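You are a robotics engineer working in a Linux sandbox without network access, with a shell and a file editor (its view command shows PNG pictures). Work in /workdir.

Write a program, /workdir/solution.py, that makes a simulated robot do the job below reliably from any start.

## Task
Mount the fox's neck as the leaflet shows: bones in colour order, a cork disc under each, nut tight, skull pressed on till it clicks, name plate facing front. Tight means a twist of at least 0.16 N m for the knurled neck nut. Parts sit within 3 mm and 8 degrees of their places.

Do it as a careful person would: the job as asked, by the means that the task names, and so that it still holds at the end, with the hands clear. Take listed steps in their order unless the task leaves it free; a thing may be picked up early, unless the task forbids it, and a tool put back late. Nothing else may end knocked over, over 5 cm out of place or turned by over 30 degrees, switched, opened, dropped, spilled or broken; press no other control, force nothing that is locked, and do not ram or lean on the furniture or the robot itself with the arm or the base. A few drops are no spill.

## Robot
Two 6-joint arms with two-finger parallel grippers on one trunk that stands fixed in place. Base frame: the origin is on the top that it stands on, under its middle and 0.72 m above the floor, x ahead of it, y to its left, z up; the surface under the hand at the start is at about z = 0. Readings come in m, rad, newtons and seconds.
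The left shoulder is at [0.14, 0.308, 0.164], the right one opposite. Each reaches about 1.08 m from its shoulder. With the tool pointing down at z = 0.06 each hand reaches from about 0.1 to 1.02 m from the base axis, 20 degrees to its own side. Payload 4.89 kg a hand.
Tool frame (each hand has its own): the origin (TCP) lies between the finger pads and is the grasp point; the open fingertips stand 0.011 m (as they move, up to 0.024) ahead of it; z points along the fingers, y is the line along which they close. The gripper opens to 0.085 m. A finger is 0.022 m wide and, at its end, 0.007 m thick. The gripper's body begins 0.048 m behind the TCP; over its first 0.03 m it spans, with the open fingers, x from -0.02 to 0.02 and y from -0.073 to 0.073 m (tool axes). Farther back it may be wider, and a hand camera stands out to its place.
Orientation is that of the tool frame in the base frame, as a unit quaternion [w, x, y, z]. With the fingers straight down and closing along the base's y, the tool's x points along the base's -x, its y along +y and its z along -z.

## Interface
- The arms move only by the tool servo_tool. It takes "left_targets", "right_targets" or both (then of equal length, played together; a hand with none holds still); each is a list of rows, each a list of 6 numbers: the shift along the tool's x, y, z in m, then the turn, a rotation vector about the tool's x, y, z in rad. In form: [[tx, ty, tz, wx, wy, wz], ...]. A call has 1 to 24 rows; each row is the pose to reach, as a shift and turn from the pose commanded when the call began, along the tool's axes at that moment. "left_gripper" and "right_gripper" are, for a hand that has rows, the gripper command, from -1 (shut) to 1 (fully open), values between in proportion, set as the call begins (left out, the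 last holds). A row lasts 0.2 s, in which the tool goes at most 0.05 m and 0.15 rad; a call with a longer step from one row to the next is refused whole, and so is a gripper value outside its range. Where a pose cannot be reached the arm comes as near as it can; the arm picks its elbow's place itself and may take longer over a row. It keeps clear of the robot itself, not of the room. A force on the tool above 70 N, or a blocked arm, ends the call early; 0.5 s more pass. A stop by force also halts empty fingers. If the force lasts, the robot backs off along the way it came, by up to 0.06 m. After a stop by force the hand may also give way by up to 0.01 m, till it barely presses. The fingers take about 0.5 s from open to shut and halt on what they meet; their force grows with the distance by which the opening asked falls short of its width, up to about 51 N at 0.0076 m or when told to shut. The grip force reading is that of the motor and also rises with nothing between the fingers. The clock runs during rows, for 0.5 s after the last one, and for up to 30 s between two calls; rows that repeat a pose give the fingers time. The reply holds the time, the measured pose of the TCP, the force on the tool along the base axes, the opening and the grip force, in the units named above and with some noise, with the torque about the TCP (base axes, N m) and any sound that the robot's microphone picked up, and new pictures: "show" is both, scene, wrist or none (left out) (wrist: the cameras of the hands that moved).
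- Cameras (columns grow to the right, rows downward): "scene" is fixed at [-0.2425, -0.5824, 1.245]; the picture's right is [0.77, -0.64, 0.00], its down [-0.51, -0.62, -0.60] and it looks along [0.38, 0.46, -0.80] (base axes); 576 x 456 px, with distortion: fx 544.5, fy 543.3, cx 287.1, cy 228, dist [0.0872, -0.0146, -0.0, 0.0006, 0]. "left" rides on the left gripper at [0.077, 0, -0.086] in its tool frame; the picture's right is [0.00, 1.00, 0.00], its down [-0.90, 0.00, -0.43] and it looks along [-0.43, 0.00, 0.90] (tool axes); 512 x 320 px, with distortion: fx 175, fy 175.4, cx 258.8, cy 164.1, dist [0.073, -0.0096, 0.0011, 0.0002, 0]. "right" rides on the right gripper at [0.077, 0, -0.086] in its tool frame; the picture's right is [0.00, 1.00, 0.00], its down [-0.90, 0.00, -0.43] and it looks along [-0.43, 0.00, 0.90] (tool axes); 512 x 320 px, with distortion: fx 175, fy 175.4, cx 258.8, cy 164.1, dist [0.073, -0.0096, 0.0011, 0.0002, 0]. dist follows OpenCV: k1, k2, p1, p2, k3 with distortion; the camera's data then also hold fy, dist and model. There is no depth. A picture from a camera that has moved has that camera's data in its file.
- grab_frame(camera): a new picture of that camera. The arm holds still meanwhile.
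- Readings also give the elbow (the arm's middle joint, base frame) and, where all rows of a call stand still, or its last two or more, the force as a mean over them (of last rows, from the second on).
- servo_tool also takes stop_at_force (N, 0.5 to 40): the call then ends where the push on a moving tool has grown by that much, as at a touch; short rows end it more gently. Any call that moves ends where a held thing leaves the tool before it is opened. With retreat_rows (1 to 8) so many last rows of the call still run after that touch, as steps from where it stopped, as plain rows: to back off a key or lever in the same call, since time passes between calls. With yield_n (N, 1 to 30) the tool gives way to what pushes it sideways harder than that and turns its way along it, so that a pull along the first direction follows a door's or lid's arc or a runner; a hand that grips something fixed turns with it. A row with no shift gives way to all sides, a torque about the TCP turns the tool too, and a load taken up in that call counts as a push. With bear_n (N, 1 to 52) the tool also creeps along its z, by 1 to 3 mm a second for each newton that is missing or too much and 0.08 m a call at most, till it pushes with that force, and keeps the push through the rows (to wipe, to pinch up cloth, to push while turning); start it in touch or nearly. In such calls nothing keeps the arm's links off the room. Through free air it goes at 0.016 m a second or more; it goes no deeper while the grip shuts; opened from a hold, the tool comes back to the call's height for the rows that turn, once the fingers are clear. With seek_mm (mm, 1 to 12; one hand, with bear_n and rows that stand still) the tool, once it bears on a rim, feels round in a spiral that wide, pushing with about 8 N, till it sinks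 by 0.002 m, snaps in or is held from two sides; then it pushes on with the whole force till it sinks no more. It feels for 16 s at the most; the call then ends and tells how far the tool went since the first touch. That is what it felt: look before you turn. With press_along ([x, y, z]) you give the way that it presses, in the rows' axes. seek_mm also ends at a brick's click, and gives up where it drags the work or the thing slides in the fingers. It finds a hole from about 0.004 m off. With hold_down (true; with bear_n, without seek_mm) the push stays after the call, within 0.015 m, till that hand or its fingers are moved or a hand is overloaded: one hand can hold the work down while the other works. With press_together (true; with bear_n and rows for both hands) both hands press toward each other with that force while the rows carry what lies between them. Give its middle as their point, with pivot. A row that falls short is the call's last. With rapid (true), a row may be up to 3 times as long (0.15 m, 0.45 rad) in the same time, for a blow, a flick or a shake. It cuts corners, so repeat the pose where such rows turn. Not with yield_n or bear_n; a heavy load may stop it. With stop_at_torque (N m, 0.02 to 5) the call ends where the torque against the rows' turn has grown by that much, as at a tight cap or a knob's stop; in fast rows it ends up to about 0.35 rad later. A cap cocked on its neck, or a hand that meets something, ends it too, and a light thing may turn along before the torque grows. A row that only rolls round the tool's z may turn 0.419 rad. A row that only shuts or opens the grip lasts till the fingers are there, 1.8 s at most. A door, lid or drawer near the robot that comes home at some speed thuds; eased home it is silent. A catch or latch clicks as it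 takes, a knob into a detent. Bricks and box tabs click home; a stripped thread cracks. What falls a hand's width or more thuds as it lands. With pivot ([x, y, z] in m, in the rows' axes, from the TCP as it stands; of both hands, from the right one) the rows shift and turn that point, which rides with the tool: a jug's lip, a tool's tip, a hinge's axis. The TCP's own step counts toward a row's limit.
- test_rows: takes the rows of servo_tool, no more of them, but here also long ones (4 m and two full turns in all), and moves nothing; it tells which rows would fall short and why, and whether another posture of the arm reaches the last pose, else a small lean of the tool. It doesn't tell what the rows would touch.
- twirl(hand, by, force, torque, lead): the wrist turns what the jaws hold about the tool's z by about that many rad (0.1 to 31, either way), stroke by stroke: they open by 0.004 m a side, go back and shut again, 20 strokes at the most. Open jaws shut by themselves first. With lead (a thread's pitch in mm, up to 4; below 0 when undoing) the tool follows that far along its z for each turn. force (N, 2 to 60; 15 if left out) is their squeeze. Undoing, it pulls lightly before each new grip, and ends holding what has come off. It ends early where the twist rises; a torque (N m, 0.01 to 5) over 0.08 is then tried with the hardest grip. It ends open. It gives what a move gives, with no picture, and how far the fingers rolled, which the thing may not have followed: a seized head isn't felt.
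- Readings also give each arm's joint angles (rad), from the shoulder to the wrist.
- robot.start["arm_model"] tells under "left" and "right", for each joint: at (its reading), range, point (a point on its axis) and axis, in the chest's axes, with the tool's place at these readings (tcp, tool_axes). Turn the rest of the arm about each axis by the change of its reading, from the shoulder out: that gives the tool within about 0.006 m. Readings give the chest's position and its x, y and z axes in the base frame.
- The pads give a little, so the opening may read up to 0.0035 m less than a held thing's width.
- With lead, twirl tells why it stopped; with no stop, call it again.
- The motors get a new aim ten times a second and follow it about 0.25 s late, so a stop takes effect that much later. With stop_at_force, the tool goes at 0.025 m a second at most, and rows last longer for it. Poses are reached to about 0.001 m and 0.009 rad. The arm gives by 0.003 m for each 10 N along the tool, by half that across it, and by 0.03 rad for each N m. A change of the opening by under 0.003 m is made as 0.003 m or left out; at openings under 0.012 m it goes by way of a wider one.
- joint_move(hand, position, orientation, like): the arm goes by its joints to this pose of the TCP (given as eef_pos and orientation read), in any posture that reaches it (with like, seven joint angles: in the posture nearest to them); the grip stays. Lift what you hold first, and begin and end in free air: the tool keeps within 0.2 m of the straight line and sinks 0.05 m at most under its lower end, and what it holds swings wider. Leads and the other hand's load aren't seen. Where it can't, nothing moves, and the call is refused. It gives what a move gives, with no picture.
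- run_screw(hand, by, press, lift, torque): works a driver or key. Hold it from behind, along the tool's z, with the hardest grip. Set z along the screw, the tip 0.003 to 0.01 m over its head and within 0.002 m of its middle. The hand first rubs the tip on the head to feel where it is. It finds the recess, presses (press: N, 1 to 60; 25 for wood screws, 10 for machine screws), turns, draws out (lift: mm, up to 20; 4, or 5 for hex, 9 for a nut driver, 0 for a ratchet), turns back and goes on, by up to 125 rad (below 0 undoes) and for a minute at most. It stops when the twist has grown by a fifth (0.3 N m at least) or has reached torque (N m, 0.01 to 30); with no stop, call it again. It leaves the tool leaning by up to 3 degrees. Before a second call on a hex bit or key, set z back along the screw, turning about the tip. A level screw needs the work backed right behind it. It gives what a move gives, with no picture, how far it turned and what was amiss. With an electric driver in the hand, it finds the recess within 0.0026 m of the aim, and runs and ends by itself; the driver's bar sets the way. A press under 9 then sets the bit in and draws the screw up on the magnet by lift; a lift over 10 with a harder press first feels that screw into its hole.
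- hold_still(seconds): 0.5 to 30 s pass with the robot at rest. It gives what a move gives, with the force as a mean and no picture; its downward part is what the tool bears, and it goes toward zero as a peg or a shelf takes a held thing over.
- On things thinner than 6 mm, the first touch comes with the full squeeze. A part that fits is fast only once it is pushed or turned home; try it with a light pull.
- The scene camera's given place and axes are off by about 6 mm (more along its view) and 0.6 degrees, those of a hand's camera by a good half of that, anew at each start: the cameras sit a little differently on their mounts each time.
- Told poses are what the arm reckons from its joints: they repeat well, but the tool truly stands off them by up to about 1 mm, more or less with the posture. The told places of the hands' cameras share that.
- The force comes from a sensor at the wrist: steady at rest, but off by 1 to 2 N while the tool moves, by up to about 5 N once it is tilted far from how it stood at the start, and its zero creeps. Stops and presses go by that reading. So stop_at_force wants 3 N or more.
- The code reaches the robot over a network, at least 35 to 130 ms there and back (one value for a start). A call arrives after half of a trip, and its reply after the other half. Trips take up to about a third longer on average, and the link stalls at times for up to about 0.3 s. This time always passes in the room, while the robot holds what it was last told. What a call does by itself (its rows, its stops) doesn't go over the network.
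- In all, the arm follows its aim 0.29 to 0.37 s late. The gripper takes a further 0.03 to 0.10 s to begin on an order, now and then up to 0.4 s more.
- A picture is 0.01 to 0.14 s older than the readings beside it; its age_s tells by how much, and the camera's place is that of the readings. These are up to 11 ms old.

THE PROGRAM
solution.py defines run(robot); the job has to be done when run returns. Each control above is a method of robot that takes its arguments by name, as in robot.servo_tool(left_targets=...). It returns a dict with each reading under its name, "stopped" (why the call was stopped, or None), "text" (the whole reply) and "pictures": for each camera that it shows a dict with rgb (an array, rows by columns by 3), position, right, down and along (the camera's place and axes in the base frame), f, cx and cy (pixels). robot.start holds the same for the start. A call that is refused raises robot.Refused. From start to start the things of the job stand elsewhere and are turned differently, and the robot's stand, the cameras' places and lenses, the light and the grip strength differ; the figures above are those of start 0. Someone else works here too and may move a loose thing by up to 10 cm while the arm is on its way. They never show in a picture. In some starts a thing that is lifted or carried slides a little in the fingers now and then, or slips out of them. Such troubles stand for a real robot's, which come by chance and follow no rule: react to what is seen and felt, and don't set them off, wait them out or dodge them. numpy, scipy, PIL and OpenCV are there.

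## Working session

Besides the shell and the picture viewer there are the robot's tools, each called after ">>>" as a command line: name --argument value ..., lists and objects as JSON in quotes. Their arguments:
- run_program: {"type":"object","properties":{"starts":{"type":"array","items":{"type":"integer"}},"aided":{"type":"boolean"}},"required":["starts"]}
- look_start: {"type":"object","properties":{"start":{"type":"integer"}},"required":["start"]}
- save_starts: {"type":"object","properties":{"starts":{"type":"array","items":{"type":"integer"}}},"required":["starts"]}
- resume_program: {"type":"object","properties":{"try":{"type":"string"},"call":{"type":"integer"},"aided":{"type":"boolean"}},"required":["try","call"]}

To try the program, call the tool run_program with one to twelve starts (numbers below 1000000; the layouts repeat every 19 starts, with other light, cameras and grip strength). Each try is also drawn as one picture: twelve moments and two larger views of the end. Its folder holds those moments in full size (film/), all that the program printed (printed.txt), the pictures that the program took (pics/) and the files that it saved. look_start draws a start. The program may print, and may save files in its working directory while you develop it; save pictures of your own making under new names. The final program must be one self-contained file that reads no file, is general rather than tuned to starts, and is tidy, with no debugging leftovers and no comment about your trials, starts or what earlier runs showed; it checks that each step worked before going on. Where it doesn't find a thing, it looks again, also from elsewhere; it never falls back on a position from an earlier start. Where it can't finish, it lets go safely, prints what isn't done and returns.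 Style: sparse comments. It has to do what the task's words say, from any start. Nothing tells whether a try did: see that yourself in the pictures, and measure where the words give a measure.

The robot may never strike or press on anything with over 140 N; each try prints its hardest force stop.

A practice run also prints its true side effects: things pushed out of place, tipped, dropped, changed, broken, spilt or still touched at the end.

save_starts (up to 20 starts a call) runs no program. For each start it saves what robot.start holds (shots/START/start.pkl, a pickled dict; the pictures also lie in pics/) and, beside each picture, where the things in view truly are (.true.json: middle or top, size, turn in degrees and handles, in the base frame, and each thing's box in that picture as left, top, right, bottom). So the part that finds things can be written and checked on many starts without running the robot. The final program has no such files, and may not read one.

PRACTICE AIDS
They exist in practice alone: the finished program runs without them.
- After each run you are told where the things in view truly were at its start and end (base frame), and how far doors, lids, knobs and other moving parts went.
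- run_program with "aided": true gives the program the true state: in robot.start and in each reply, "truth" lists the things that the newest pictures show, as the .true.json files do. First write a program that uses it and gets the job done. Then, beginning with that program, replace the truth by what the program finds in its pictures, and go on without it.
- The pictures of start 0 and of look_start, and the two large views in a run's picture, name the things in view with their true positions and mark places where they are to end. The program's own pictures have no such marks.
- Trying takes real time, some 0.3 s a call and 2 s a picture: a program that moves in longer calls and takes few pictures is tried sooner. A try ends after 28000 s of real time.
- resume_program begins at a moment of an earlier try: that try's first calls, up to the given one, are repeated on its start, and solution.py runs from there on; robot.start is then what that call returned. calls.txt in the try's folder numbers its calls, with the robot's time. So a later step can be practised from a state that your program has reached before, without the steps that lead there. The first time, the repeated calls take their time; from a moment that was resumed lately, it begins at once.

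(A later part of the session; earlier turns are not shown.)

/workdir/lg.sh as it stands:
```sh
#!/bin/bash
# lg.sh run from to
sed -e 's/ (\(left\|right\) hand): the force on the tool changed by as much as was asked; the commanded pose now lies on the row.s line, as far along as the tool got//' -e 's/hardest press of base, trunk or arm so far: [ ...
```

```bash
cd /workdir && cat src/c_view.py src/d_sight.py
```

```text
# Pictures and the fitting of shapes to them.

class View:
    """One picture of a hand camera, with the tool's pose and opening at that moment."""

    def __init__(self, picture, tool, width):
        u, _, v = np.linalg.svd(np.array([picture['right'], picture['down'], picture['along']], float).T)
        self.told = pose(picture['position'], u @ v)
        self.f = np.array([picture['f'], picture.get('fy', picture['f'])])
        self.c = np.array([picture['cx'], picture['cy']])
        self.dist = np.array(picture.get('dist', np.zeros(5)), float)
        self.raw = np.asarray(picture['rgb'], np.float32) / 255
        self.tool, self.width = tool, width
        self.correct(np.eye(4), np.full(3, 0.4))

    def correct(self, mount, board_colour, scene=None):
        """Applies the camera's offset on its mount, and takes the board's colour for grey."""
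        self.T = self.told @ mount
        self.free = 1 - cv2.dilate(self.silhouette(self.tool, hand_solids(self.width)), np.ones((5, 5), np.uint8))
        self.level = float(np.mean(board_colour))
        self.rgb = (self.raw * self.level / board_colour).astype(np.float32)
        if scene and scene.plinth is not None:
            self.rgb /= self.local_tint(scene)
        self.warmth = self.rgb[..., 0] - self.rgb[..., 2]
        soft = cv2.GaussianBlur(self.rgb, (0, 0), 0.6)
        self.hue = np.angle(chroma(soft))
        self.saturation = 1 - (soft.min(2) + 0.01) / (soft.max(2) + 0.01)
        return self

    def local_tint(self, scene):
        """The light's colour across the picture, from the bare parts of the board."""
        uv = np.indices(self.free.shape)[::-1, 2::4, 2::4].transpose(1, 2, 0)
        bare = (self.free[2::4, 2::4] * covers(scene.board, BOARD_HALF - 0.012, self.at_height(uv, BOARD_TOP))
                * ~covers(scene.plinth, PLINTH_HALF + 0.02, self.at_height(uv, scene.plinth[2, 3])))
        shade = np.log(cv2.resize(self.rgb, bare.shape[::-1], interpolation=cv2.INTER_AREA) + 0.01)
        shade -= shade.mean(2, keepdims=True)
        tint, blur = 0, 0.04 * self.f[0] / self.T[2, 3] / 4
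        for tolerance in (0.25, 0.12):
            weight = bare / (1 + (norm(shade - tint) / tolerance) ** 4)
            tint = cv2.GaussianBlur(shade * weight[..., None], (0, 0), blur)
            tint /= cv2.GaussianBlur(weight, (0, 0), blur)[..., None] + 0.03
        return np.exp(cv2.resize(tint, self.free.shape[::-1]))

    def project(self, points):
        q = put(inv(self.T), points)
        depth = np.maximum(q[..., 2], 1e-3)
        x, y = q[..., 0] / depth, q[..., 1] / depth
        k1, k2, p1, p2, k3 = self.dist
        r2 = np.minimum(x * x + y * y, 4.0)
        g = 1 + r2 * (k1 + r2 * (k2 + r2 * k3))
        return np.stack([x * g + 2 * p1 * x * y + p2 * (r2 + 2 * x * x),
                         y * g + p1 * (r2 + 2 * y * y) + 2 * p2 * x * y], -1) * self.f + self.c

    def shows(self, uv, margin=4):
        """Which pixels lie in the picture and are not hidden by the hand."""
        h, w = self.raw.shape[:2]
        ok = ((uv >= margin) & (uv <= np.array([w - 1, h - 1]) - margin)).all(-1)
        u, v = np.round(uv[ok]).astype(int).T
        ok[ok] = self.free[v, u] > 0
        return ok

    def at_height(self, uv, z):
        """The points at a height that pixels show."""
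        ray = np.insert((uv - self.c) / self.f, 2, 1, -1)
        for _ in range(6):
            ray[..., :2] += (uv - self.project(put(self.T, ray))) / self.f / (0.85 + 0.15 * norm(ray)[..., None] ** 2)
        way = ray @ self.T[:3, :3].T
        return self.T[:3, 3] + way * (z - self.T[2, 3]) / np.minimum(way[..., 2:], -0.01)

    def silhouette(self, T, solids, corner=(0, 0), shape=None):
        mask = np.zeros(shape or self.raw.shape[:2], np.uint8)
        for solid in solids:
            uv = self.project(put(T, solid)) - corner
            cv2.fillConvexPoly(mask, np.round(uv[hull(uv)] * 16).astype(np.int32), 1, shift=4)
        return mask


def sample(image, uv, how=cv2.INTER_LINEAR):
    uv = np.asarray(uv, np.float32)
    return cv2.remap(image.astype(np.float32, copy=False), uv[..., 0], uv[..., 1], how, borderMode=cv2.BORDER_CONSTANT)


def hull(uv):
    return cv2.convexHull(np.asarray(uv, np.float32), returnPoints=False).ravel()


def within(polygon, uv, margin=0.0):
    """Which points lie in a convex polygon (in the order that hull gives), grown by margin."""
    d = np.roll(polygon, -1, 0) - polygon
    n = np.c_[d[:, 1], -d[:, 0]] / np.maximum(norm(d), 1e-9)[:, None]
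    return (uv @ n.T - (polygon * n).sum(1) < margin).all(1)


def outline(view, T, solids):
    """Points along the outline of a union of convex solids, and its direction at each."""
    pixels = [view.project(put(T, solid)) for solid in solids]
    orders = [hull(uv) for uv in pixels]
    points, ways = [], []
    for i, (solid, uv, order) in enumerate(zip(solids, pixels, orders)):
        lengths = norm(uv[np.roll(order, -1)] - uv[order])
        ends = np.r_[0, np.cumsum(lengths)]
        s = np.arange(0.75, min(ends[-1], 3000), 1.5)
        k = np.searchsorted(ends, s, 'right') - 1
        way = (solid[np.roll(order, -1)] - solid[order])[k]
        point = solid[order][k] + way * ((s - ends[k]) / lengths[k])[:, None]
        at = view.project(put(T, point))
        keep = view.shows(at)
        for j in set(range(len(solids))) - {i}:
            keep &= ~within(pixels[j][orders[j]], at, 1.0)
        points.append(point[keep])
        ways.append(way[keep])
    return np.concatenate(points), np.concatenate(ways)


def edge_set(view, image, lines, placed, x, weight=1.0):
    """Input for fit: lines on a thing whose pose under the parameters x is placed(x)."""
    points, ways = lines
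    uv = view.project(put(placed(x), points))
    d = view.project(put(placed(x), points + 0.01 * ways)) - uv
    normal = np.c_[d[:, 1], -d[:, 0]] / np.maximum(norm(d), 1e-9)[:, None]
    return image, uv, normal, weight, lambda y: view.project(put(placed(y), points))


def seek_edges(image, uv, normal, reach):
    """Along each normal, the offset at which the image falls most steeply, and by how much."""
    s = np.arange(-reach - 1.5, reach + 1.6, 0.5)
    profile = sample(image, uv[:, None] + normal[:, None] * s[:, None], cv2.INTER_CUBIC)
    fall, s = profile[:, :-3] - profile[:, 3:], s[:-3] + 0.75
    k = 1 + np.argmax((fall * np.exp(-0.5 * (s / reach) ** 2))[:, 1:-1], 1)
    a, b, c = (fall[np.arange(len(k)), k + i] for i in (-1, 0, 1))
    offset = s[k] + 0.5 * np.clip(0.5 * (c - a) / np.maximum(2 * b - a - c, 1e-6), -1, 1)
    return offset, np.maximum(b, 0)


def fit(edges, spread, reaches, start=None):
    """Robust fit of parameters to image edges.

    edges(x) lists the edge sets; spread is each parameter's prior deviation from zero.
    Returns the parameters and the share of the points that lie on an edge.
    """
    spread = np.array(spread, float)
    x = np.zeros(len(spread)) if start is None else np.array(start, float)
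    free = np.flatnonzero(spread)
    share = 0.0
    for reach in reaches:
        J, r, w = [], [], []
        for image, uv, normal, weight, project in edges(x):
            if len(uv) < 3:
                continue
            offset, strength = seek_edges(image, uv, normal, reach)
            steps = [project(x + 1e-3 * spread * (np.arange(len(x)) == i)) - uv for i in free]
            J.append(np.array([(step * normal).sum(1) / 1e-3 for step in steps]).T)
            r.append(offset)
            w.append(weight * np.minimum(strength / max(np.percentile(strength, 70), 0.02), 1) ** 2)
        if not r:
            return x, 0.0
        J, r, w = np.concatenate(J), np.concatenate(r), np.concatenate(w)
        d = np.zeros(len(free))
        for scale in (reach, reach / 2, reach / 3, reach / 4):
            k = w / (1 + ((r - J @ d) / max(scale, 0.4)) ** 2) ** 2
            d = np.linalg.solve((J.T * k) @ J + np.eye(len(free)), (J.T * k) @ r - x[free] / spread[free])
        x[free] += d * spread[free]
        share = np.mean((np.abs(r - J @ d) < 0.8) & (w > 0.1 * w.max()))
    return x, share



# Finding things.

SEARCH_STEP = 0.002


def grid(frame, half, z, step=SEARCH_STEP):
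    x, y = (np.arange(-h, h + step / 2, step) for h in half)
    return put(frame, np.stack(np.meshgrid(x, y, [z - frame[2, 3]], indexing='ij'), -1)[:, :, 0])


def find_board(views):
    """The board's pose, from its wooden rim."""
    step, size = 0.004, np.array([0.55, 0.75])
    points = grid(flat(0.4, 0, 0), size, BOARD_TOP, step)
    ridge = np.zeros(points.shape[:2], np.float32)
    for view in views:
        warm = sample(view.warmth * view.free, view.project(points))
        ridge = np.maximum(ridge, np.clip(cv2.morphologyEx(warm, cv2.MORPH_TOPHAT, np.ones((7, 7))) / 0.1, 0, 1))
    ridge = cv2.GaussianBlur(ridge, (0, 0), 1)
    best = (0, None)
    for yaw in np.radians(np.arange(-30, 30.1, 1)):
        corners = put(flat(0, 0, 0, yaw), oblong(*(BOARD_HALF - 0.005), 0))[:, 1::-1] / step
        half = np.ceil(corners.max(0)).astype(int) + 1
        rim = np.zeros(2 * half[::-1] + 1, np.float32)
        cv2.polylines(rim, [np.round(corners + half).astype(np.int32)], True, 1.0)
        _, score, _, (j, i) = cv2.minMaxLoc(cv2.matchTemplate(ridge, rim / rim.sum(), cv2.TM_CCORR))
        if score > best[0]:
            best = score, flat(*points[i + half[1], j + half[0]], yaw)
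    return best[1] if best[0] > 0.35 else None


def board_colour(views, board):
    points = grid(board, BOARD_HALF - 0.02, BOARD_TOP, 0.005)
    pixels = np.concatenate([sample(v.raw, v.project(points))[v.shows(v.project(points))] for v in views])
    grey = pixels.mean(1) + 1e-3
    return np.median(pixels / grey[:, None], 0) * np.median(grey)


def stencil(view, part, T, corner, shape):
    """Masks of a part's surface and of a band around it, in a window of the picture."""
    inside = view.silhouette(T, part.solids, corner, shape)
    band = cv2.dilate(inside, np.ones((7, 7), np.uint8)) - inside
    if part.hole:
        inside &= 1 - view.silhouette(T, [ring(0.6 * part.hole, part.height * (T[2, 2] > 0), 8)], corner, shape)
    return inside, band


def in_sight(view, part, T):
    return view.shows(view.project(put(T, part.points[::3]))).mean()


def match(view, part, T):
    """How well a part at a pose explains the picture, up to about 1."""
    inside, band = (mask & view.free > 0 for mask in stencil(view, part, T, (0, 0), None))
    if not inside.any() or not band.any():
        return 0.0
    likeness = part.likeness(view)
    return part.colour_fit(np.median(view.rgb[inside], 0) + 1e-4) * (likeness[inside].mean() - likeness[band].mean())


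def refine(views, part, T, spread, reaches=(3, 2, 1.5, 1.5)):
    """The pose near T at which a part's outline fits best, and how sure that sighting is."""
    images, frame = [part.contrast(view) for view in views], level_frame(T, part.grip)

    def placed(x):
        return nudged(frame, x) @ inv(frame) @ T

    def edges(x):
        return [edge_set(v, image, outline(v, placed(x), part.solids), placed, x) for v, image in zip(views, images)]

    x, share = fit(edges, spread, reaches)
    return placed(x), np.sqrt(share * np.clip(np.mean([match(view, part, placed(x)) for view in views] or 0), 0, 1))


def slide(views, part, T, reaches=(3, 2, 1.5, 1.5)):
    """Like refine, for a part that keeps its height and lean."""
    return refine(views, part, T, [0.003, 0.003, 0, 0, 0, 0.12 if part.period or abs(T[2, 2]) < 0.99 else 0], reaches)


def best_turn(view, part, likeness, centre):
    """The flat pose near a point at which a part's silhouette covers most of its colour."""
    middle = UP * part.points[:, 2].mean()
    uv = view.project(centre + middle)
    sweep = view.project(centre + drum((part.radius, part.points[:, 2].min()), (part.radius, part.height)))
    size = int(np.abs(sweep - uv).max()) + 4
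    slack = size * (3 if part.period == 0 else 5) // 10
    if size > 200:
        return 0, None
    window = cv2.getRectSubPix(np.pad(likeness, 1).astype(np.float32), (2 * (size + slack) + 1,) * 2, tuple(uv + 1))
    best = (-1, None)
    for yaw in np.arange(0, part.period or 0.1, np.pi / 15):
        inside, band = stencil(view, part, flat(*centre, yaw), uv - size, (2 * size + 1,) * 2)
        kernel = (inside / max(inside.sum(), 1) - band / max(band.sum(), 1)).astype(np.float32)
        _, score, _, spot = cv2.minMaxLoc(cv2.matchTemplate(window, kernel, cv2.TM_CCORR))
        if score > best[0]:
            best = score, flat(*(view.at_height(uv + spot - slack, (centre + middle)[2]) - middle), yaw)
    return best


def search(view, part, places, allowed, count):
    """Flat poses on a grid of places at which the part is seen, with their scores."""
    likeness = part.likeness(view) * view.free
    core = max(np.ptp(part.solids[0], axis=0)[:2].min() / SEARCH_STEP, 8)
    plan = sample(likeness, view.project(places + UP * part.points[:, 2].mean()))
    heat = (cv2.GaussianBlur(plan, (0, 0), core / 3.5) - 0.7 * cv2.GaussianBlur(plan, (0, 0), core)) * allowed
    found = []
    for _ in range(count):
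        _, top, _, (j, i) = cv2.minMaxLoc(heat)
        if top < 0.15:
            break
        cv2.circle(heat, (j, i), int(1.3 * core), 0, -1)
        score, T = best_turn(view, part, likeness, places[i, j])
        if score > 0.2 and norm(T[:3, 3] - places[i, j]) > 0.006:
            score, T = best_turn(view, part, likeness, T[:3, 3])
        if score < 0.2 or any(gap(T, other)[0] < 0.005 for _, other in found):
            continue
        T, score = slide([view], part, T)
        found.append((score * min(1, 1.5 * in_sight(view, part, T)), T))
    return found


def best_first(found):
    return sorted(found, key=lambda f: -f[0])


def locate(views, part, places, count, allowed=True):
    """Like search, best first, and each sighting is weighed by all the views that ought to show it."""
    sightings = [search(view, part, places, allowed, count) for view in views]
    weighed = []
    for score, T in itertools.chain(*sightings):
        votes = [max([0] + [s for s, U in seen if gap(T, U)[0] < 0.012])
                 for view, seen in zip(views, sightings) if in_sight(view, part, T) > 0.9]
        weighed.append((0.6 * score + 0.4 * np.mean(votes or [0]), T))
    found = []
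    for score, T in best_first(weighed):
        if all(gap(T, U)[0] > 0.018 for _, U in found):
            found.append((score, T))
    return found


def slot_in_front(views, plinth):
    """The plinth's pose, turned so that the brass frame of its slot is at the front."""
    def brass(T):
        return sum(view.warmth[view.silhouette(T, [SLOT_FRAME]) > 0].sum() for view in views)

    return max(plinth, plinth @ flat(0, 0, 0, np.pi), key=brass)


def label_seen(views, T):
    """How clearly the name plate at a pose shows its label: from -1 to 1, and 0 if it faces away."""
    total, area = 0.0, 30.0
    for view in views:
        if put(inv(T), view.T[:3, 3])[1] > 0.02:
            mask = view.silhouette(T, [LABEL]) & view.free > 0
            total, area = total + (2 * PLATE.label(view)[mask] - 1).sum(), area + mask.sum()
    return total / area


def plate_way_round(views, T, likely):
    """Of the poses that give the plate the same outline, the one that fits its label and a likely pose."""
    middle = UP * PLATE.height / 2
    twins = [T @ pose(middle, np.diag(signs)) @ pose(-middle) for signs in ((1, 1, 1), (-1, -1, 1), (1, -1, -1), (-1, 1, -1))]
    note('label', np.array([100 * label_seen(views, U) for U in twins]))  #dbg
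    return max(twins, key=lambda U: label_seen(views, U) - 0.05 * gap(U, likely)[1])


def finger_lines():
    """The sharp edges of the fully open pads, in the tool's frame."""
    points, ways = [], []
    for side in (1, -1):
        for a, b, count in [((8, 42.6, 10.7), (-8, 42.6, 10.7), 12), ((-10.2, 42.6, 5), (-10.2, 42.6, -24), 30),
                            ((-10.2, 43.6, -26.3), (-10.2, 46.1, -26.3), 4)]:
            a, b = np.array([a, b]) * [MM, side * MM, MM]
            points.append(np.linspace(a, b, count))
            ways.append(np.tile((a - b) * side, (count, 1)))
    return np.concatenate(points), np.concatenate(ways)


def through(view, mount, T):
    """The pose at which T would appear if the camera sat on its mount with another offset."""
    return view.T @ inv(view.told @ nudged(np.eye(4), mount)) @ T


def rough_mount(views):
    """The camera's shift on its mount, from where the open fingers appear."""
    def fall(shift):
        _, uv, normal, _, _ = edge_set(views[0], None, finger_lines(),
                                       lambda x: through(views[0], x, views[0].tool), shift)
        both = np.array([uv - 1.5 * normal, uv + 1.5 * normal])
        return sum(np.clip(np.diff(sample(grey, both), axis=0), -0.1, 0.15).sum() for grey in greys)

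    greys = [view.rgb.mean(2) for view in views]
    across, along = np.arange(-6, 6.1, 1.5) * MM, np.arange(-10, 10.1, 2.5) * MM
    return max((np.r_[shift, 0, 0, 0] for shift in itertools.product(across, across, along)), key=fall)


def plinth_edges(view, placed, x, rod=False):
    def edges(image, solid):
        return edge_set(view, image, outline(view, placed(x), [solid]), placed, x)

    sets = [edges(view.warmth, SLOT_FRAME), edges(-view.warmth, SLOT_MOUTH)]
    if rod:
        points, ways = outline(view, placed(x), [block(0.0035, 0.0035, 0.12, SQUARE_LENGTH, ROD_FOOT[:2])])
        upright = np.abs(ways[:, 2]) > 0.01
        sets.append(edge_set(view, -view.rgb.mean(2), (points[upright], ways[upright]), placed, x, 0.5))
    return sets


def calibrate(views, close_views, mount, plinth):
    """Fits the camera's offset to the fingers, and with it the plinth to its slot and rod."""
    def edges(x, rod):
        sets = []
        for view in views + close_views:
            sets.append(edge_set(view, -view.rgb.mean(2), finger_lines(),
                                 lambda y, v=view: through(v, y[:6], v.tool), x, 0.5))
            if plinth is not None:
                sets += plinth_edges(view, lambda y, v=view: through(v, y[:6], nudged(plinth, y[6:])), x,
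                                     rod and view in close_views)
        return sets

    spread = [0.004, 0.004, 0.005, 0.006, 0.006, 0.006, 0.005, 0.005, 0.0005, 0, 0, 0.03]
    x, _ = fit(lambda x: edges(x, False), spread, (3, 3, 2, 2), np.r_[mount, np.zeros(6)])
    x, share = fit(lambda x: edges(x, True), spread, (4, 3, 2, 1.5, 1.5), x)
    return x[:6], None if plinth is None else nudged(plinth, x[6:]), share


def sight_slot(views, plinth):
    """The plinth's pose as these views show it at the slot."""
    def placed(x):
        return nudged(plinth, x, SLOT_FLOOR)

    x, share = fit(lambda x: [edges for view in views for edges in plinth_edges(view, placed, x)],
                   [0.002, 0.002, 0, 0, 0, 0.01], (3, 2, 1.5, 1.5))
    return placed(x), share
```

```bash
cd /workdir && ls runs | tr '\n' ' '; echo; for n in 6 11 7; do echo "=== $n"; grep -n "in hand skull" runs/017_start$n/log.txt | head -3; done; echo; ./lg.sh 017_start4 0 99 210 | awk '/in hand skull/{f=1} f' | head -45
```

```text
002_start0 003_start0 004_start0 005_start0 006_start0 007_start8 008_start8 009_start0 010_start0 011_start8 012_start0 012_start14 012_start2 012_start4 012_start6 012_start7 012_start9 013_start1 014_start1 015_start1 015_start2 016_start10 016_start11 016_start13 016_start14 016_start15 016_start3 016_start4 016_start5 016_start6 016_start7 016_start8 016_start9 017_start0 017_start1 017_start10 017_start11 017_start2 017_start3 017_start4 017_start5 017_start6 017_start7 017_start8 017_start9 
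=== 6
130:in hand skull [0.3 0.3 0.3] [-0.  -0.1 -0.8] 0.50
=== 11
754:in hand skull [-0.1  0.2  0. ] [-0.2 -0.8 -0. ] 0.51
=== 7
673:in hand skull [0.7 0.2 0.4] [-0.2  0.  -0.2] 0.47

in hand skull [-0.   0.1  0.2] [-0.3 -0.2 -0. ] 0.49
  95.3 l 5 P [300.5  79.6 246.8] e [ 1.  -0.1 -0.2] F [-0.5 -0.4 -0.4] w 42.0
settle [-0.8  0.1  0.2  0.4 -3.3 -2.8]
  96.4 l 2 P [299.   79.7 246.4] e [-0.1 -0.3 -0.5] F [ 0.4 -0.3 -0.2] w 42.0
settle [ 0.7  0.1  0.6 -5.2  2.4  5.7]
  97.5 l 2 P [300.2  79.7 247.4] e [ 0.6 -0.1  0.5] F [ 0.  -0.2 -0.4] w 42.0
settle [-0.5  0.  -0.4  3.3 -3.3 -2.8]
  98.6 l 2 P [299.   79.3 247.2] e [-0.1 -0.5  0.3] F [-0.2 -0.1 -0.2] w 42.0
 101.5 l 18 P [299.8  79.7 234.1] e [ 0.7 -0.1 11.4] F [0.2 0.2 1.3] w 42.0 4 stopped in row 12
seated skull [ 0.1 -0.   3.1]
 103.0 l 3 T [299.8  80.6 273.8] e [ 0.7 -0.1 -0.1] F [ 0.1 -0.2  0.7] w 68.4
 104.5 l 4 T [299.5  80.7 333.3] e [ 0.4 -0.  -0.6] F [-0.3 -0.3 -0.1] w 68.4
   view v015
sight skull 1 [ 0.9  3.5 -0.8] [-2.6 -0.4 -1.6] 0.46
 106.7 l 4 T [299.6  69.5 333.8] e [-0.1 -0.3 -0.4] F [0.  0.1 0.5] w 0.0
 108.8 l 7 T [299.7  69.7 309.5] e [0.1 0.  0.4] F [ 0.1 -0.3  0.7] w 0.0 4
 111.5 l 15 T [299.8  69.3 298.6] e [ 0.2 -0.4  9.5] F [-0.1 -0.3  1.3] w 0.0 4 stopped in row 10
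touch -0.6
 112.6 l 2 T [299.9  69.  298.2] e [ 0.3 -0.7  1.6] F [-0.2 -0.7  5. ] w 0.0
 113.7 l 2 T [300.   68.3 297.7] e [ 0.4 -1.4  3.1] F [-0.6 -1.   7.2] w 0.0
 114.8 l 2 T [300.   68.4 297.5] e [ 0.4 -1.3  4.9] F [-1.3 -3.2 12.6] w 0.0
 115.9 l 2 T [300.1  67.9 296.9] e [ 0.5 -1.8  6.3] F [ 0.1 -2.6 15.9] w 0.0
 117.0 l 2 T [300.4  67.7 296.6] e [ 0.8 -2.   8. ] F [-1.7 -3.5 18.7] w 0.0
 118.2 l 2 T [300.4  67.7 296.5] e [ 0.8 -2.   9.9] F [-0.4 -4.5 23.8] w 0.0
 119.3 l 2 T [299.8  66.4 289.8] e [ 0.2 -3.3  5.2] F [ 0.3 -9.2  5.9] w 0.0
 120.4 l 2 T [299.9  67.  284.5] e [ 0.3 -2.7  1.9] F [ 0.6 -8.8  4.8] w 0.0
 122.1 l 5 T [299.5  69.7 342.8] e [-0.1  0.   0.2] F [-0.2 -0.2 -0.1] w 0.0
TROUBLE the skull did not click 
STEP 0 skull
 125.2 l 9 T [311.7 110.  336.4] e [ 0.1 -0.8  0.1] F [-0.7 -0.4  1.6] w 85.2
   view v016
 129.6 l 17 T [281.2  94.4 331.4] e [ 0.2 -0.3  0. ] F [-0.4  0.2  0.5] w 85.2
 131.3 l 5 T [276.1  90.4 336.5] e [0.1 0.  0.2] F [-0.1  0.5  0. ] w 85.2
   view v017
 135.6 l 17 T [305.9  72.5 335.2] e [-0.6  0.3 -0.5] F [ 0.   0.2 -0.4] w 85.2
 137.3 l 5 T [311.6  70.2 336. ] e [ 0.   0.2 -0.3] F [ 0.5 -0.2 -0.7] w 85.2
   view v018
sight skull 3 [3.4 4.  0.1] [-5.5 -1.8 -1.2] 0.24
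TROUBLE the skull is not in its place 
STEP 0 skull
PREPARE SKIPPED
 149.0 l 16 T [419.9 207.6 295.4] e [ 0.3 -0.3 -0.4] F [ 0.4 -0.7  0.8] w 85.2
 150.9 l 6 T [437.6 250.1 285.6] e [0.4 0.1 0.2] F [ 0.  -0.8  0.8] w 85.2
   view v019
 153.4 l 8 T [436.9  79.2 335.1] e [-0.3 -0.8 -0.3] F [ 0.3 -0.8  0.8] w 85.2
```

```bash
cd /workdir && ./lg.sh 017_start11 19 99 200 | awk '/in hand skull/{f=1} f' | grep -v '^   view\|settle' | head -60
```

```text
in hand skull [-0.1  0.2  0. ] [-0.2 -0.8 -0. ] 0.51
1361.5 l 5 P [300.1  79.4 247.4] e [0.1 0.  0.3] F [ 0.9  0.1 -0.3] w 42.1
1364.6 l 18 P [300.3  79.6 233.1] e [ 0.2  0.2 10.1] F [1.8 0.5 0.8] w 42.1 4 stopped in row 13
seated skull [0.4 0.2 2. ]
1366.2 l 3 T [300.6  80.8 273.1] e [0.2 0.2 0. ] F [1.3 0.3 0.3] w 68.9
1368.2 l 6 T [300.7  80.9 332.8] e [-0.1 -0.7 -0.3] F [ 0.7  0.1 -0.3] w 68.9
sight skull 1 [ 1.   3.3 -1.7] [-2.9  1.7 -0.1] 0.54
1370.3 l 4 T [299.4  69.  333.9] e [-0.5 -0.4 -0.4] F [1.1 0.3 0.3] w 0.0
1372.5 l 7 T [300.   69.1 309.4] e [ 0.3 -0.2  0.2] F [0.7 0.  0.7] w 0.0 4
1375.2 l 15 T [300.2  68.7 298.7] e [ 0.5 -0.6  9.5] F [ 1.2 -0.5  1.1] w 0.0 4 stopped in row 11
touch -0.6
1376.4 l 2 T [300.2  68.5 298.4] e [ 0.5 -0.8  1.7] F [ 0.7 -0.6  4.4] w 0.0
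1377.6 l 2 T [300.1  68.6 298.3] e [ 0.4 -0.7  3.6] F [ 1.3 -1.9  7.3] w 0.0
1378.7 l 2 T [300.1  68.5 298.3] e [ 0.4 -0.8  5.6] F [ 0.8 -2.1 11.8] w 0.0
1380.0 l 2 T [300.2  68.1 298. ] e [ 0.5 -1.2  7.3] F [ 0.3 -2.5 16.6] w 0.0
1381.2 l 2 T [300.3  67.4 297.3] e [ 0.6 -1.9  8.6] F [-0.2 -3.3 20.2] w 0.0
1382.3 l 2 T [300.6  67.4 297.2] e [ 0.9 -1.9 10.5] F [-0.5 -4.6 23.1] w 0.0
1383.5 l 2 T [300.7  67.1 297. ] e [ 1.  -2.2 12.3] F [ 0.2 -3.8 28.2] w 0.0
1384.7 l 2 T [301.1  66.8 296.6] e [ 1.4 -2.5 13.9] F [ 0.7 -4.9 32. ] w 0.0
1385.8 l 2 T [301.3  66.6 296.5] e [ 1.6 -2.7 15.8] F [ 0.9 -6.1 37.3] w 0.0
1387.0 l 2 T [301.6  66.3 296.2] e [ 1.9 -3.  17.5] F [ 1.5 -6.8 38.8] w 0.0
1388.2 l 2 T [299.8  66.5 278.9] e [ 0.1 -2.8  2.2] F [ 0.8 -9.6  4.1] w 0.0
1389.9 l 5 T [299.8  69.  337. ] e [ 0.1 -0.3  0.3] F [1.  0.  0.1] w 0.0
TROUBLE the skull did not click 
STEP 19 skull
1393.1 l 9 T [312.3 109.8 336.7] e [ 0.3 -0.6  0.3] F [ 1.1 -0.6  0.4] w 85.3
1397.5 l 17 T [281.3  95.2 331.8] e [-0.1  0.8  0.3] F [1.  0.6 0. ] w 85.3
1399.3 l 5 T [276.6  90.2 336.6] e [0.2 0.2 0.2] F [0.7 0.5 0. ] w 85.3
1403.7 l 17 T [306.8  72.2 336.1] e [-0.1  0.3  0.2] F [ 1.3  0.1 -0.2] w 85.3
1405.4 l 5 T [311.9  69.9 336.8] e [-0.1  0.3  0.4] F [ 1.5 -0.1 -0.1] w 85.3
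sight skull 3 [-0.2  2.8  0.2] [-0.1  1.3 -3.1] 0.25
1410.6 l 17 T [306.   69.6 335. ] e [-0.2 -0.   0.2] F [0.7 0.1 0.1] w 0.0
1414.5 l 16 T [300.1  69.6 334.3] e [-0.2  0.2 -0. ] F [ 1.2 -0.3 -0.2] w 0.0
1415.9 l 3 T [300.2  69.6 334.3] e [ 0.3  0.2 -0. ] F [1.1 0.1 0.5] w 0.0
1418.1 l 7 T [300.2  69.3 308.7] e [ 0.2 -0.2 -0.6] F [ 0.6 -0.2  0.4] w 0.0 4
1420.7 l 15 T [300.5  69.1 299.1] e [ 0.5 -0.4  9.8] F [ 1.5 -0.8  0.9] w 0.0 4 stopped in row 10
touch -0.2
1421.9 l 2 T [300.6  68.9 298.8] e [ 0.6 -0.6  1.7] F [ 1.2 -1.   4.1] w 0.0
1423.1 l 2 T [300.5  69.  298.7] e [ 0.5 -0.5  3.6] F [ 1.6 -2.4  7.1] w 0.0
1424.2 l 2 T [300.4  68.9 298.3] e [ 0.4 -0.6  5.2] F [ 1.2 -2.5 11.9] w 0.0
1425.4 l 2 T [300.7  68.4 297.6] e [ 0.7 -1.1  6.5] F [ 0.8 -3.5 15.4] w 0.0
1426.6 l 2 T [301.   67.8 297.3] e [ 1.  -1.7  8.2] F [ 1.6 -4.2 18.2] w 0.0
1427.7 l 2 T [301.1  67.7 297.2] e [ 1.1 -1.8 10.1] F [ 1.4 -4.5 22.7] w 0.0
1428.9 l 2 T [301.2  67.2 296.7] e [ 1.2 -2.3 11.6] F [ 1.5 -5.4 26.9] w 0.0
1430.1 l 2 T [301.3  67.2 296.7] e [ 1.3 -2.3 13.6] F [ 2.  -6.5 29.9] w 0.0
1431.2 l 2 T [301.4  67.2 296.6] e [ 1.4 -2.3 15.5] F [ 1.6 -6.4 34.7] w 0.0
1432.4 l 2 T [301.7  66.8 296.2] e [ 1.7 -2.7 17.1] F [ 1.7 -7.4 38.2] w 0.0
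1433.5 l 2 T [300.   66.6 279.3] e [ 0.  -2.9  2.2] F [ 1.8 -9.2  3.9] w 0.0
1435.1 l 4 T [299.4  69.4 337. ] e [-0.5 -0.1 -0.1] F [ 0.8  0.3 -0.1] w 0.0
TROUBLE the skull did not click 
STEP 19 skull
1438.3 l 9 T [312.2 110.2 336.8] e [ 0.2 -0.2  0.4] F [ 0.7 -0.2  0.5] w 84.8
1442.7 l 17 T [281.8  94.8 331.9] e [0.4 0.4 0.4] F [ 0.8  0.7 -0.3] w 84.8
1444.5 l 5 T [276.9  90.1 336.5] e [0.5 0.1 0.1] F [0.7 0.7 0. ] w 84.8
1449.1 l 17 T [306.9  71.7 335.6] e [-0.  -0.2 -0.3] F [ 1.1  0.4 -0.1] w 84.8
1450.9 l 5 T [312.   69.5 336.3] e [-0.  -0.1 -0.1] F [1.5 0.2 0.2] w 84.8
sight skull 3 [-0.7  2.9  0. ] [-0.4 -0.4 -1.5] 0.24
TROUBLE the skull is not in its place 
STEP 19 skull
1463.1 l 17 T [330.6 419.2 303.7] e [-0.   0.   0.1] F [ 2.1 -0.9  0.8] w 84.8
```

```bash
cd /workdir && for n in 4 5 7 10 11 13; do echo "=== 016 $n"; ./lg.sh 016_start$n 19 99 170 | awk '/in hand skull/{f=1} f' | grep -v '^   view\|settle' | head -20; done; grep -n "def press_skull" -A28 src_016/*.py | head -50
```

```text
=== 016 4
in hand skull [0.5 0.  0.2] [-0.3 -0.9 -0.1] 0.50
1201.9 l 4 P [299.2  79.9 248.1] e [-0.4  0.2  0. ] F [-0.5 -0.2  0.4] w 42.0
1203.0 l 2 P [299.9  79.4 247.8] e [ 0.1 -0.1 -0.4] F [-0.5 -0.5  0.6] w 42.0
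1204.1 l 2 P [299.5  79.9 248.5] e [-0.3  0.3 -0.4] F [-0.6 -0.6  0.3] w 42.0
1205.2 l 2 P [300.2  79.1 248.5] e [ 0.3 -0.2  0.4] F [-0.3 -0.8  0.3] w 42.0
1207.2 l 15 P [300.1  79.  241.1] e [ 0.2 -0.3 13. ] F [-0.2 -0.7  0.2] w 42.0 4 stopped in row 7
1225.2 l 3 P [293.5  79.  231.9] e [-6.4 -0.7 -9.2] F [-2.1  4.7 10.5] w 42.0 8 3.0 the left tool went since the first touch: [-0.0063, -0.001, -0.0013]
1226.5 l 15 P [293.6  79.  232.9] e [ 0.1  0.  21. ] F [-0.2  0.5  4.1] w 42.0 4 stopped in row 3
1227.6 l 2 P [293.8  78.7 232. ] e [ 0.3 -0.3  2.1] F [-1.   1.3  8.9] w 42.0
1228.7 l 2 P [293.8  78.7 231.8] e [0.1 0.  4.9] F [-2.4  2.7 17.1] w 42.0
1229.8 l 2 P [293.9  78.6 231.6] e [ 0.2 -0.3  7.7] F [-3.5  6.8 22. ] w 42.0
1230.9 l 2 P [295.7  79.  229.6] e [1.6 0.2 8.7] F [ 1.8  6.2 24.8] w 42.0
1232.6 l 2 P [296.8  78.3 227.5] e [ 2.5 -0.5  9.6] F [ 4.3  4.3 25.6] w 41.6
1233.7 l 2 P [297.3  78.6 226.6] e [ 3.  -0.4 11.7] F [ 1.4  7.4 31.7] w 41.6
1235.4 l 2 P [294.1  74.9 220.7] e [ 0.3 -3.8  8.8] F [-6.4 -6.4 25.2] w 38.8
1236.9 l 2 P [294.9  73.7 212.1] e [ 1.2 -5.   3.2] F [ 0.  -2.6  1.2] w 28.4 stopped in row 2 (left hand): the held thing left the tool; the commanded pose is now the me
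TROUBLE the part slipped out of the fingers
STEP 19 skull
1241.5 l 19 T [437.4 250.5 285.7] e [0.2 0.5 0.3] F [ 0.  -1.   1.3] w 85.2
1244.0 l 8 T [436.6  80.2 336. ] e [-0.6  0.2  0.6] F [-0.4 -0.6  1. ] w 85.2
=== 016 5
in hand skull [ 0.  -0.1  1.4] [-0.2  1.3  0.2] 0.48
1075.6 l 5 P [300.1  79.5 247.9] e [-0.1 -0.2 -0.1] F [ 1.  -0.6 -0.3] w 42.0
1076.7 l 2 P [300.2  79.6 247.7] e [-0.3 -0.3 -0.3] F [ 1.4 -0.8 -0.6] w 42.0
1079.8 l 15 P [300.6  79.8 233.8] e [ 0.1 -0.1  5.8] F [ 0.7 -0.9  1.1] w 42.0 4 stopped in row 12
1080.9 l 2 P [300.8  79.7 233.5] e [ 0.3 -0.2  2.7] F [ 0.1 -0.1  7.7] w 42.0
1082.0 l 2 P [301.   79.8 233.4] e [ 0.5 -0.2  5.6] F [-0.5  0.9 12.8] w 42.0
1083.2 l 2 P [301.4  80.2 232.7] e [0.9 0.1 7.9] F [-1.6  3.6 19.6] w 42.0
1084.3 l 2 P [301.   80.9 232.1] e [ 0.3  0.7 10.3] F [-1.8  5.4 25.7] w 42.0 heard: snap
1086.6 l 3 T [300.5  80.7 270.7] e [ 0.3  0.5 10.4] F [ 0.7 -0.3  0.7] w 68.4
1088.4 l 5 T [300.4  78.4 320.2] e [ 0.1 -0.4 -0.1] F [ 1.  -0.4 -0.7] w 68.4
1092.4 l 16 T [339.8 127.2 342. ] e [ 0.3  0.1 -0.2] F [-0.2 -1.4  0.9] w 85.3
1095.7 l 13 T [374.9 143.1 137.9] e [-0.7 -0.4  0.2] F [ 0.3 -1.3  2.1] w 85.3
1099.4 l 14 T [270.  489.6 300.3] e [ 0.  -0.4  0.3] F [ 0.4 -1.  -0.3] w 85.3
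=== 016 7
in hand skull [-0.2  0.2  0.7] [-0.4 -0.4  0.1] 0.43
1069.4 l 4 P [299.8  79.5 248.2] e [ 0.1 -0.1  0.1] F [ 0.8 -0.1 -0.1] w 42.0
1072.7 l 15 P [300.1  79.5 233.3] e [ 0.4 -0.1  5.2] F [ 1.1 -0.6  1.3] w 42.0 4 stopped in row 14
1073.9 l 2 P [300.4  79.4 233.1] e [ 0.6 -0.1  2.8] F [0.  0.6 7.3] w 42.0
1075.1 l 2 P [300.4  79.6 233. ] e [0.4 0.1 5.7] F [ 1.   0.5 12.1] w 42.0
1076.2 l 2 P [300.7  79.7 232.8] e [0.7 0.1 8.5] F [-1.4  2.6 20.3] w 42.0
1077.4 l 2 P [300.8  80.4 232.3] e [ 0.8  0.8 11. ] F [-0.6  3.3 26.2] w 42.0
1078.6 l 2 P [301.7  80.6 230. ] e [ 1.4  0.8 11.7] F [-0.4  6.2 28.6] w 42.0 heard: snap
1081.0 l 3 T [301.2  81.3 269.8] e [ 1.2  0.6 11.7] F [ 0.1 -0.2  0.6] w 68.4
1082.7 l 5 T [300.2  81.  318.2] e [-0.3  0.   0.1] F [ 0.6 -0.3 -0.2] w 68.4
1087.0 l 17 T [340.6 126.2 342.8] e [ 0.3 -0.3  0. ] F [ 0.2 -5.7  0.6] w 85.2
1090.5 l 13 T [375.2 142.7 137.7] e [-0.6  0.1  0. ] F [ 1.2 -7.2  2. ] w 85.2
1094.2 l 14 T [270.4 490.1 299.9] e [ 0.4  0.1 -0.1] F [ 1.4 -5.4 -0.1] w 85.2
=== 016 10
in hand skull [0.3 0.6 0.5] [ 0.   0.8 -0.5] 0.62
1045.7 l 4 P [300.   80.1 248. ] e [-0.1  0.8 -0. ] F [-0.4 -0.1 -0.5] w 42.1
1046.8 l 2 P [299.9  79.1 248. ] e [0.2 0.3 0. ] F [-0.4 -0.2 -0.5] w 42.1
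1049.8 l 15 P [299.9  79.1 234.1] e [0.2 0.3 6.1] F [-0.1  0.7  1. ] w 42.1 4 stopped in row 12
1050.9 l 2 P [300.1  79.  233.9] e [0.3 0.1 2.8] F [-2.2  4.3  8. ] w 42.1
1052.0 l 2 P [300.1  79.1 233.6] e [0.3 0.2 5.5] F [-2.3  5.1 13.2] w 42.1
1053.0 l 2 P [300.2  79.4 233.6] e [0.2 0.4 8.5] F [-1.4  6.8 20.1] w 42.1
1054.1 l 2 P [301.5  79.7 232. ] e [1.3 0.7 9.9] F [ 1.2  8.2 25.1] w 42.1
1055.8 l 2 P [301.7  79.3 229.6] e [ 1.3  0.3 10.5] F [ 0.2  7.9 24.6] w 41.6 heard: snap
1058.1 l 3 T [301.7  79.2 268.9] e [ 1.1  0.3 10.5] F [-0.1 -0.4  0.2] w 67.6
1059.8 l 5 T [300.6  77.7 318.7] e [-0.1 -0.2  0.3] F [-0.2 -0.2 -0.3] w 67.6
1063.9 l 17 T [340.3 125.6 342.4] e [ 0.2 -0.4 -0. ] F [0.5 0.8 0.1] w 85.1
1067.2 l 13 T [375.7 142.5 136.9] e [-0.2  0.  -0.8] F [ 1.4 -0.2  0.2] w 85.1
1070.8 l 14 T [270.4 489.8 299.8] e [ 0.4 -0.2 -0.2] F [ 0.7  2.1 -0.8] w 85.1
=== 016 11
in hand skull [-0.1  0.4  0.1] [-0.1 -1.1 -0.4] 0.47
1093.1 l 4 P [300.2  79.8 247.9] e [ 0.   0.1 -0.2] F [ 0.7 -0.1 -0.4] w 42.1
1096.4 l 15 P [300.5  79.4 233.2] e [ 0.3 -0.3  5.2] F [0.7 0.  1.1] w 42.1 4 stopped in row 14
1097.6 l 2 P [300.6  79.4 233.1] e [ 0.5 -0.2  2.9] F [-0.1  1.   7.8] w 42.1
1098.8 l 2 P [300.7  79.5 233. ] e [ 0.6 -0.1  5.8] F [-1.4  1.4 15.2] w 42.1
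1099.9 l 2 P [300.7  79.7 232.8] e [ 0.6 -0.   8.6] F [-2.5  2.8 20.1] w 42.1
1101.1 l 2 P [300.8  80.2 232. ] e [ 0.6  0.5 10.8] F [ 0.   6.  26.1] w 42.1
1102.3 l 2 P [301.9  80.4 229.5] e [ 1.4  0.6 11.3] F [ 1.5  5.  27.1] w 42.1 heard: snap
1104.7 l 3 T [301.8  81.2 270. ] e [ 1.3  0.5 11.3] F [ 0.5 -0.4  0.1] w 68.4
1106.7 l 6 T [300.3  81.7 318.5] e [-0.2 -0.2 -0.2] F [ 0.7 -0.2  0.1] w 68.4
1111.1 l 18 T [341.5 128.4 342.7] e [ 0.3  0.2 -0.4] F [ 0.8 -1.3  1.6] w 85.3
1114.5 l 13 T [374.6 143.9 137.7] e [-0.5  0.2  0. ] F [ 0.9 -1.5  2.7] w 85.3
1118.2 l 14 T [269.6 490.4 299.1] e [-0.4  0.4 -0.9] F [ 1.5 -1.8  1.3] w 85.3
=== 016 13
in hand skull [0.4 0.3 0.3] [ 0.1 -0.6 -0.3] 0.47
1115.5 l 4 P [299.9  80.2 248.1] e [-0.1  0.6 -0. ] F [ 0.4 -0.5 -0.8] w 42.1
1116.6 l 2 P [300.4  79.1 247.9] e [ 0.3 -0.1 -0.4] F [ 0.9 -1.  -1. ] w 42.1
1117.8 l 2 P [300.2  80.  248.5] e [ 0.5  0.2 -0.3] F [ 0.8 -1.1 -0.7] w 42.1
1119.0 l 2 P [299.1  79.4 248.5] e [-0.3 -0.1 -0.3] F [ 0.7 -1.2 -0.9] w 42.1
1121.3 l 15 P [299.6  80.  240.4] e [ 0.2  0.4 11.6] F [ 1.8 -0.2 -0.5] w 42.1 4 stopped in row 9
1124.3 l 3 P [299.7  79.6 232.8] e [ 0.3  0.5 -7.6] F [0.  0.7 1.3] w 42.1 8 3.0 the left tool went since the first touch: [0.0, 0.0004, -0.0076] stopped in row 3 (left h
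1125.6 l 15 P [300.   79.6 232.8] e [ 0.2  0.  20. ] F [0.9 0.3 0.6] w 42.1 4 stopped in row 3
1126.8 l 2 P [300.1  79.6 232.7] e [0.3 0.  2.9] F [0.  0.8 7.1] w 42.1
1127.9 l 2 P [300.3  79.7 232.5] e [0.5 0.1 5.7] F [-1.1  2.3 14.6] w 42.1
1129.1 l 2 P [300.6  80.3 231.8] e [0.8 0.6 8. ] F [-2.1  3.7 19. ] w 42.1
1130.3 l 2 P [300.2  81.1 231. ] e [ 0.4  1.4 10.2] F [-4.6  5.1 25.6] w 42.1 heard: snap
1132.7 l 3 T [300.3  82.1 270.9] e [ 0.3  1.3 10.3] F [ 0.1 -0.1 -0.3] w 68.3
1134.4 l 5 T [300.3  82.7 320.6] e [0.4 0.5 0. ] F [ 0.3 -0.2 -1.1] w 68.3
1138.7 l 17 T [342.2 127.3 343. ] e [ 0.5 -0.2 -0.3] F [-0.6 -1.   0.1] w 85.3
1142.1 l 13 T [376.1 142.5 137.5] e [ 0.3 -0.3 -0.2] F [ 0.3 -1.4  2.4] w 85.3
1145.8 l 14 T [270.7 490.  300.4] e [0.7 0.  0.4] F [-0.3 -0.6  1.6] w 85.3
src_016/h_job.py:353:    def press_skull(self, arm):
src_016/h_job.py-354-        self.pick(arm, SKULL, 0)
src_016/h_job.py-355-        seat, tip = self.scene.seat(SKULL), flat(*ROD_FOOT[:2], ROD_LENGTH, np.pi / 2)
src_016/h_job.py-356-        self.present(arm, tip, 0.035)
src_016/h_job.py-357-        over = moved(arm.plinth @ tip, UP * 0.006)
src_016/h_job.py-358-        arm.move(over @ inv(arm.in_hand), step=0.01)
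src_016/h_job.py-359-        arm.settle(over)
src_016/h_job.py-360-        for radius in (0.003, 0.005, None):
src_016/h_job.py-361-            arm.feel(-UP * 0.02, 4, 0.0015)
src_016/h_job.py-362-            if arm.part_pose[2, 3] < over[2, 3] - 0.011:
src_016/h_job.py-363-                break
src_016/h_job.py-364-            if radius is None:
src_016/h_job.py-365-                raise Trouble('the skull did not go onto the rod')
src_016/h_job.py-366-            arm.seek(8, radius)
src_016/h_job.py-367-        for _ in range(8):
src_016/h_job.py-368-            arm.follow([moved(arm.aim, -UP * 0.003)])
src_016/h_job.py-369-            if 'snap' in self.reply['text'] or arm.force[2] > 50:
src_016/h_job.py-370-                break
src_016/h_job.py-371-        self.scene.mounted.append(Thing(SKULL, seat))
src_016/h_job.py-372-        self.release(arm)
src_016/h_job.py-373-        side_look(self)  #dbg
src_016/h_job.py-374-
src_016/h_job.py-375-    def mount(self, part):
src_016/h_job.py-376-        if part is PLATE:
src_016/h_job.py-377-            self.set_plate(self.left)
src_016/h_job.py-378-        elif part is NUT:
src_016/h_job.py-379-            self.screw_nut(self.right)
src_016/h_job.py-380-        elif part is SKULL:
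src_016/h_job.py-381-            self.press_skull(self.left)
```

```bash
cd /workdir && ./lg.sh 017_start7 19 99 200 | awk '/in hand skull/{f=1} f' | grep -v '^   view\|settle' | head -32; ./lg.sh 017_start6 0 99 200 | awk '/in hand skull/{f=1} f' | grep -v '^   view\|settle' | head -24
```

```text
in hand skull [0.7 0.2 0.4] [-0.2  0.  -0.2] 0.47
1199.8 l 5 P [300.1  79.7 246.6] e [ 0.1 -0.1 -0.4] F [ 0.6 -0.5  0.1] w 42.0
1201.0 l 2 P [299.9  79.5 246.5] e [ 0.2 -0.1 -0.8] F [ 0.3 -0.1  0.3] w 42.0
1204.0 l 17 P [300.4  79.3 234.3] e [ 0.7 -0.3 10.3] F [ 0.4 -0.4  0.9] w 42.0 4 stopped in row 12
seated skull [ 0.6 -0.3  3.2]
1205.5 l 3 T [300.9  80.3 274. ] e [ 0.7 -0.3  0. ] F [ 0.3 -0.5  0.6] w 68.9
1207.5 l 6 T [300.5  80.7 334.1] e [-0.4  0.1  0.1] F [ 0.  -0.1  0.3] w 68.9
sight skull 1 [ 0.5  3.8 -0.5] [-1.7 -1.3 -1.1] 0.40
1209.9 l 4 T [299.5  69.2 334.1] e [-0.3 -0.5 -0.2] F [0.3 0.5 0.6] w 0.0
1212.1 l 7 T [299.6  69.1 309.4] e [-0.1 -0.4  0.2] F [ 0.2 -0.2  1.3] w 0.0 4
1214.9 l 15 T [299.7  69.  298.4] e [ 0.  -0.5  9.2] F [ 0.7 -1.   1.6] w 0.0 4 stopped in row 11
touch -0.9
1216.0 l 2 T [299.8  68.9 298.1] e [ 0.1 -0.6  1.7] F [ 0.3 -0.7  5.2] w 0.0
1217.2 l 2 T [300.  69. 298.] e [ 0.3 -0.5  3.6] F [-0.7 -2.8  8.4] w 0.0
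1218.4 l 2 T [300.5  68.5 297.5] e [ 0.8 -1.   5.1] F [ 0.  -3.9 12.1] w 0.0
1219.5 l 2 T [300.6  68.5 297.4] e [ 0.9 -1.   7. ] F [-0.5 -3.7 17.1] w 0.0
1220.7 l 2 T [300.9  68.5 297.4] e [ 1.2 -1.   9. ] F [-0.6 -3.1 21.9] w 0.0
1221.9 l 2 T [301.3  67.8 296.8] e [ 1.6 -1.7 10.4] F [ 1.2 -1.9 25.7] w 0.0
1223.0 l 2 T [301.4  67.7 296.8] e [ 1.7 -1.8 12.4] F [ 1.2 -4.  28.6] w 0.0
1224.2 l 2 T [301.7  67.6 296.7] e [ 2.  -1.9 14.3] F [ 0.8 -4.3 32.7] w 0.0
1225.4 l 2 T [301.7  67.6 296.6] e [ 2.  -1.9 16.2] F [ 2.2 -5.3 37.4] w 0.0
1226.5 l 2 T [301.8  67.5 296.4] e [ 2.1 -2.  18. ] F [ 2.  -5.4 42.3] w 0.0
1227.7 l 2 T [302.1  67.4 295.8] e [ 2.4 -2.1 19.4] F [ 2.1 -6.3 45.6] w 0.0
1228.9 l 2 T [300.2  66.6 276.7] e [ 0.5 -2.9  2.3] F [  1.  -10.5   6.1] w 0.0
1230.8 l 6 T [300.   69.1 334. ] e [ 0.3 -0.4 -0.4] F [ 0.2 -0.1 -0.1] w 0.0
TROUBLE the skull did not click 
STEP 19 skull
1233.9 l 9 T [311.9 111.1 336.6] e [0.1 0.4 0.2] F [ 0.  -2.5  0.8] w 85.2
1238.4 l 17 T [281.2  94.6 331.4] e [ 0.  -0.1 -0.1] F [1.  1.3 0.7] w 85.2
1240.2 l 5 T [276.3  90.4 336.5] e [0.1 0.1 0.1] F [0.9 1.1 0.7] w 85.2
1244.6 l 17 T [306.4  72.6 335.4] e [-0.3  0.4 -0.5] F [0.  0.1 0.4] w 85.2
1246.3 l 5 T [311.7  69.8 336. ] e [-0.1 -0.1 -0.4] F [0.6 0.2 0.4] w 85.2
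in hand skull [0.3 0.3 0.3] [-0.  -0.1 -0.8] 0.50
 200.0 l 5 P [299.7  79.2 247.3] e [ 0.2 -0.4  0.1] F [-0.6  0.5 -0.4] w 42.1
 201.2 l 2 P [299.6  79.4 247. ] e [ 0.3 -0.7 -0. ] F [-0.4  0.7 -0.2] w 42.1
 204.3 l 17 P [299.6  79.9 233.4] e [ 0.3 -0.2 10.2] F [0.5 0.9 0.2] w 42.1 4 stopped in row 13
seated skull [0.1 0.3 2.2]
 205.9 l 3 T [300.   80.  273.5] e [ 0.3 -0.3 -0.1] F [0.2 0.8 0.1] w 68.3
 207.5 l 4 T [300.1  80.3 334. ] e [ 0.4 -0.1  0.4] F [0.5 0.1 0. ] w 68.3
sight skull 1 [-0.3  2.9 -1.1] [-0.8  0.9 -1.3] 0.47
 209.9 l 4 T [299.6  69.5 333.8] e [ 0.1 -0.2 -0.5] F [-0.2  1.  -0.1] w 0.0
 212.0 l 7 T [299.9  69.4 309.8] e [ 0.3 -0.2  0.6] F [-0.1  0.7  0.3] w 0.0 4
 214.8 l 15 T [299.8  68.9 298.5] e [ 0.2 -0.7  9.3] F [ 0.4 -0.3  1. ] w 0.0 4 stopped in row 10
touch -0.8
 215.9 l 2 T [299.7  69.3 298.5] e [ 0.1 -0.3  2. ] F [ 0.1 -2.4  4.7] w 0.0
 217.1 l 2 T [300.   68.7 298. ] e [ 0.4 -0.9  3.5] F [-0.4 -1.5  8.8] w 0.0
 218.3 l 2 T [300.   68.7 297.9] e [ 0.4 -0.9  5.4] F [-0.7 -2.5 12.2] w 0.0
 219.5 l 2 T [300.2  68.5 297.8] e [ 0.6 -1.1  7.3] F [-0.9 -2.5 17. ] w 0.0
 220.7 l 2 T [300.2  67.9 297.3] e [ 0.6 -1.7  8.8] F [-1.  -3.5 20.6] w 0.0
 221.8 l 2 T [300.6  67.9 297.3] e [ 1.  -1.7 10.8] F [-1.1 -4.7 23.7] w 0.0
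 223.0 l 2 T [301.3  67.5 297. ] e [ 1.7 -2.1 12.5] F [-0.7 -5.2 28.3] w 0.0
 224.2 l 2 T [301.4  67.2 296.7] e [ 1.8 -2.4 14.2] F [ 0.6 -6.4 32.5] w 0.0
 225.4 l 2 T [301.6  67.2 296.6] e [ 2.  -2.4 16.1] F [ 0.6 -6.5 37.4] w 0.0
 226.6 l 2 T [301.9  66.8 296.7] e [ 2.3 -2.8 18.2] F [ 0.8 -6.9 41.7] w 0.0
 227.7 l 2 T [302.5  66.4 296.1] e [ 2.9 -3.2 19.6] F [ 2.8 -8.8 43.6] w 0.0
 228.9 l 2 T [299.8  67.7 277. ] e [ 0.2 -1.9  2.5] F [ 0.4 -7.9  4.5] w 0.0
```

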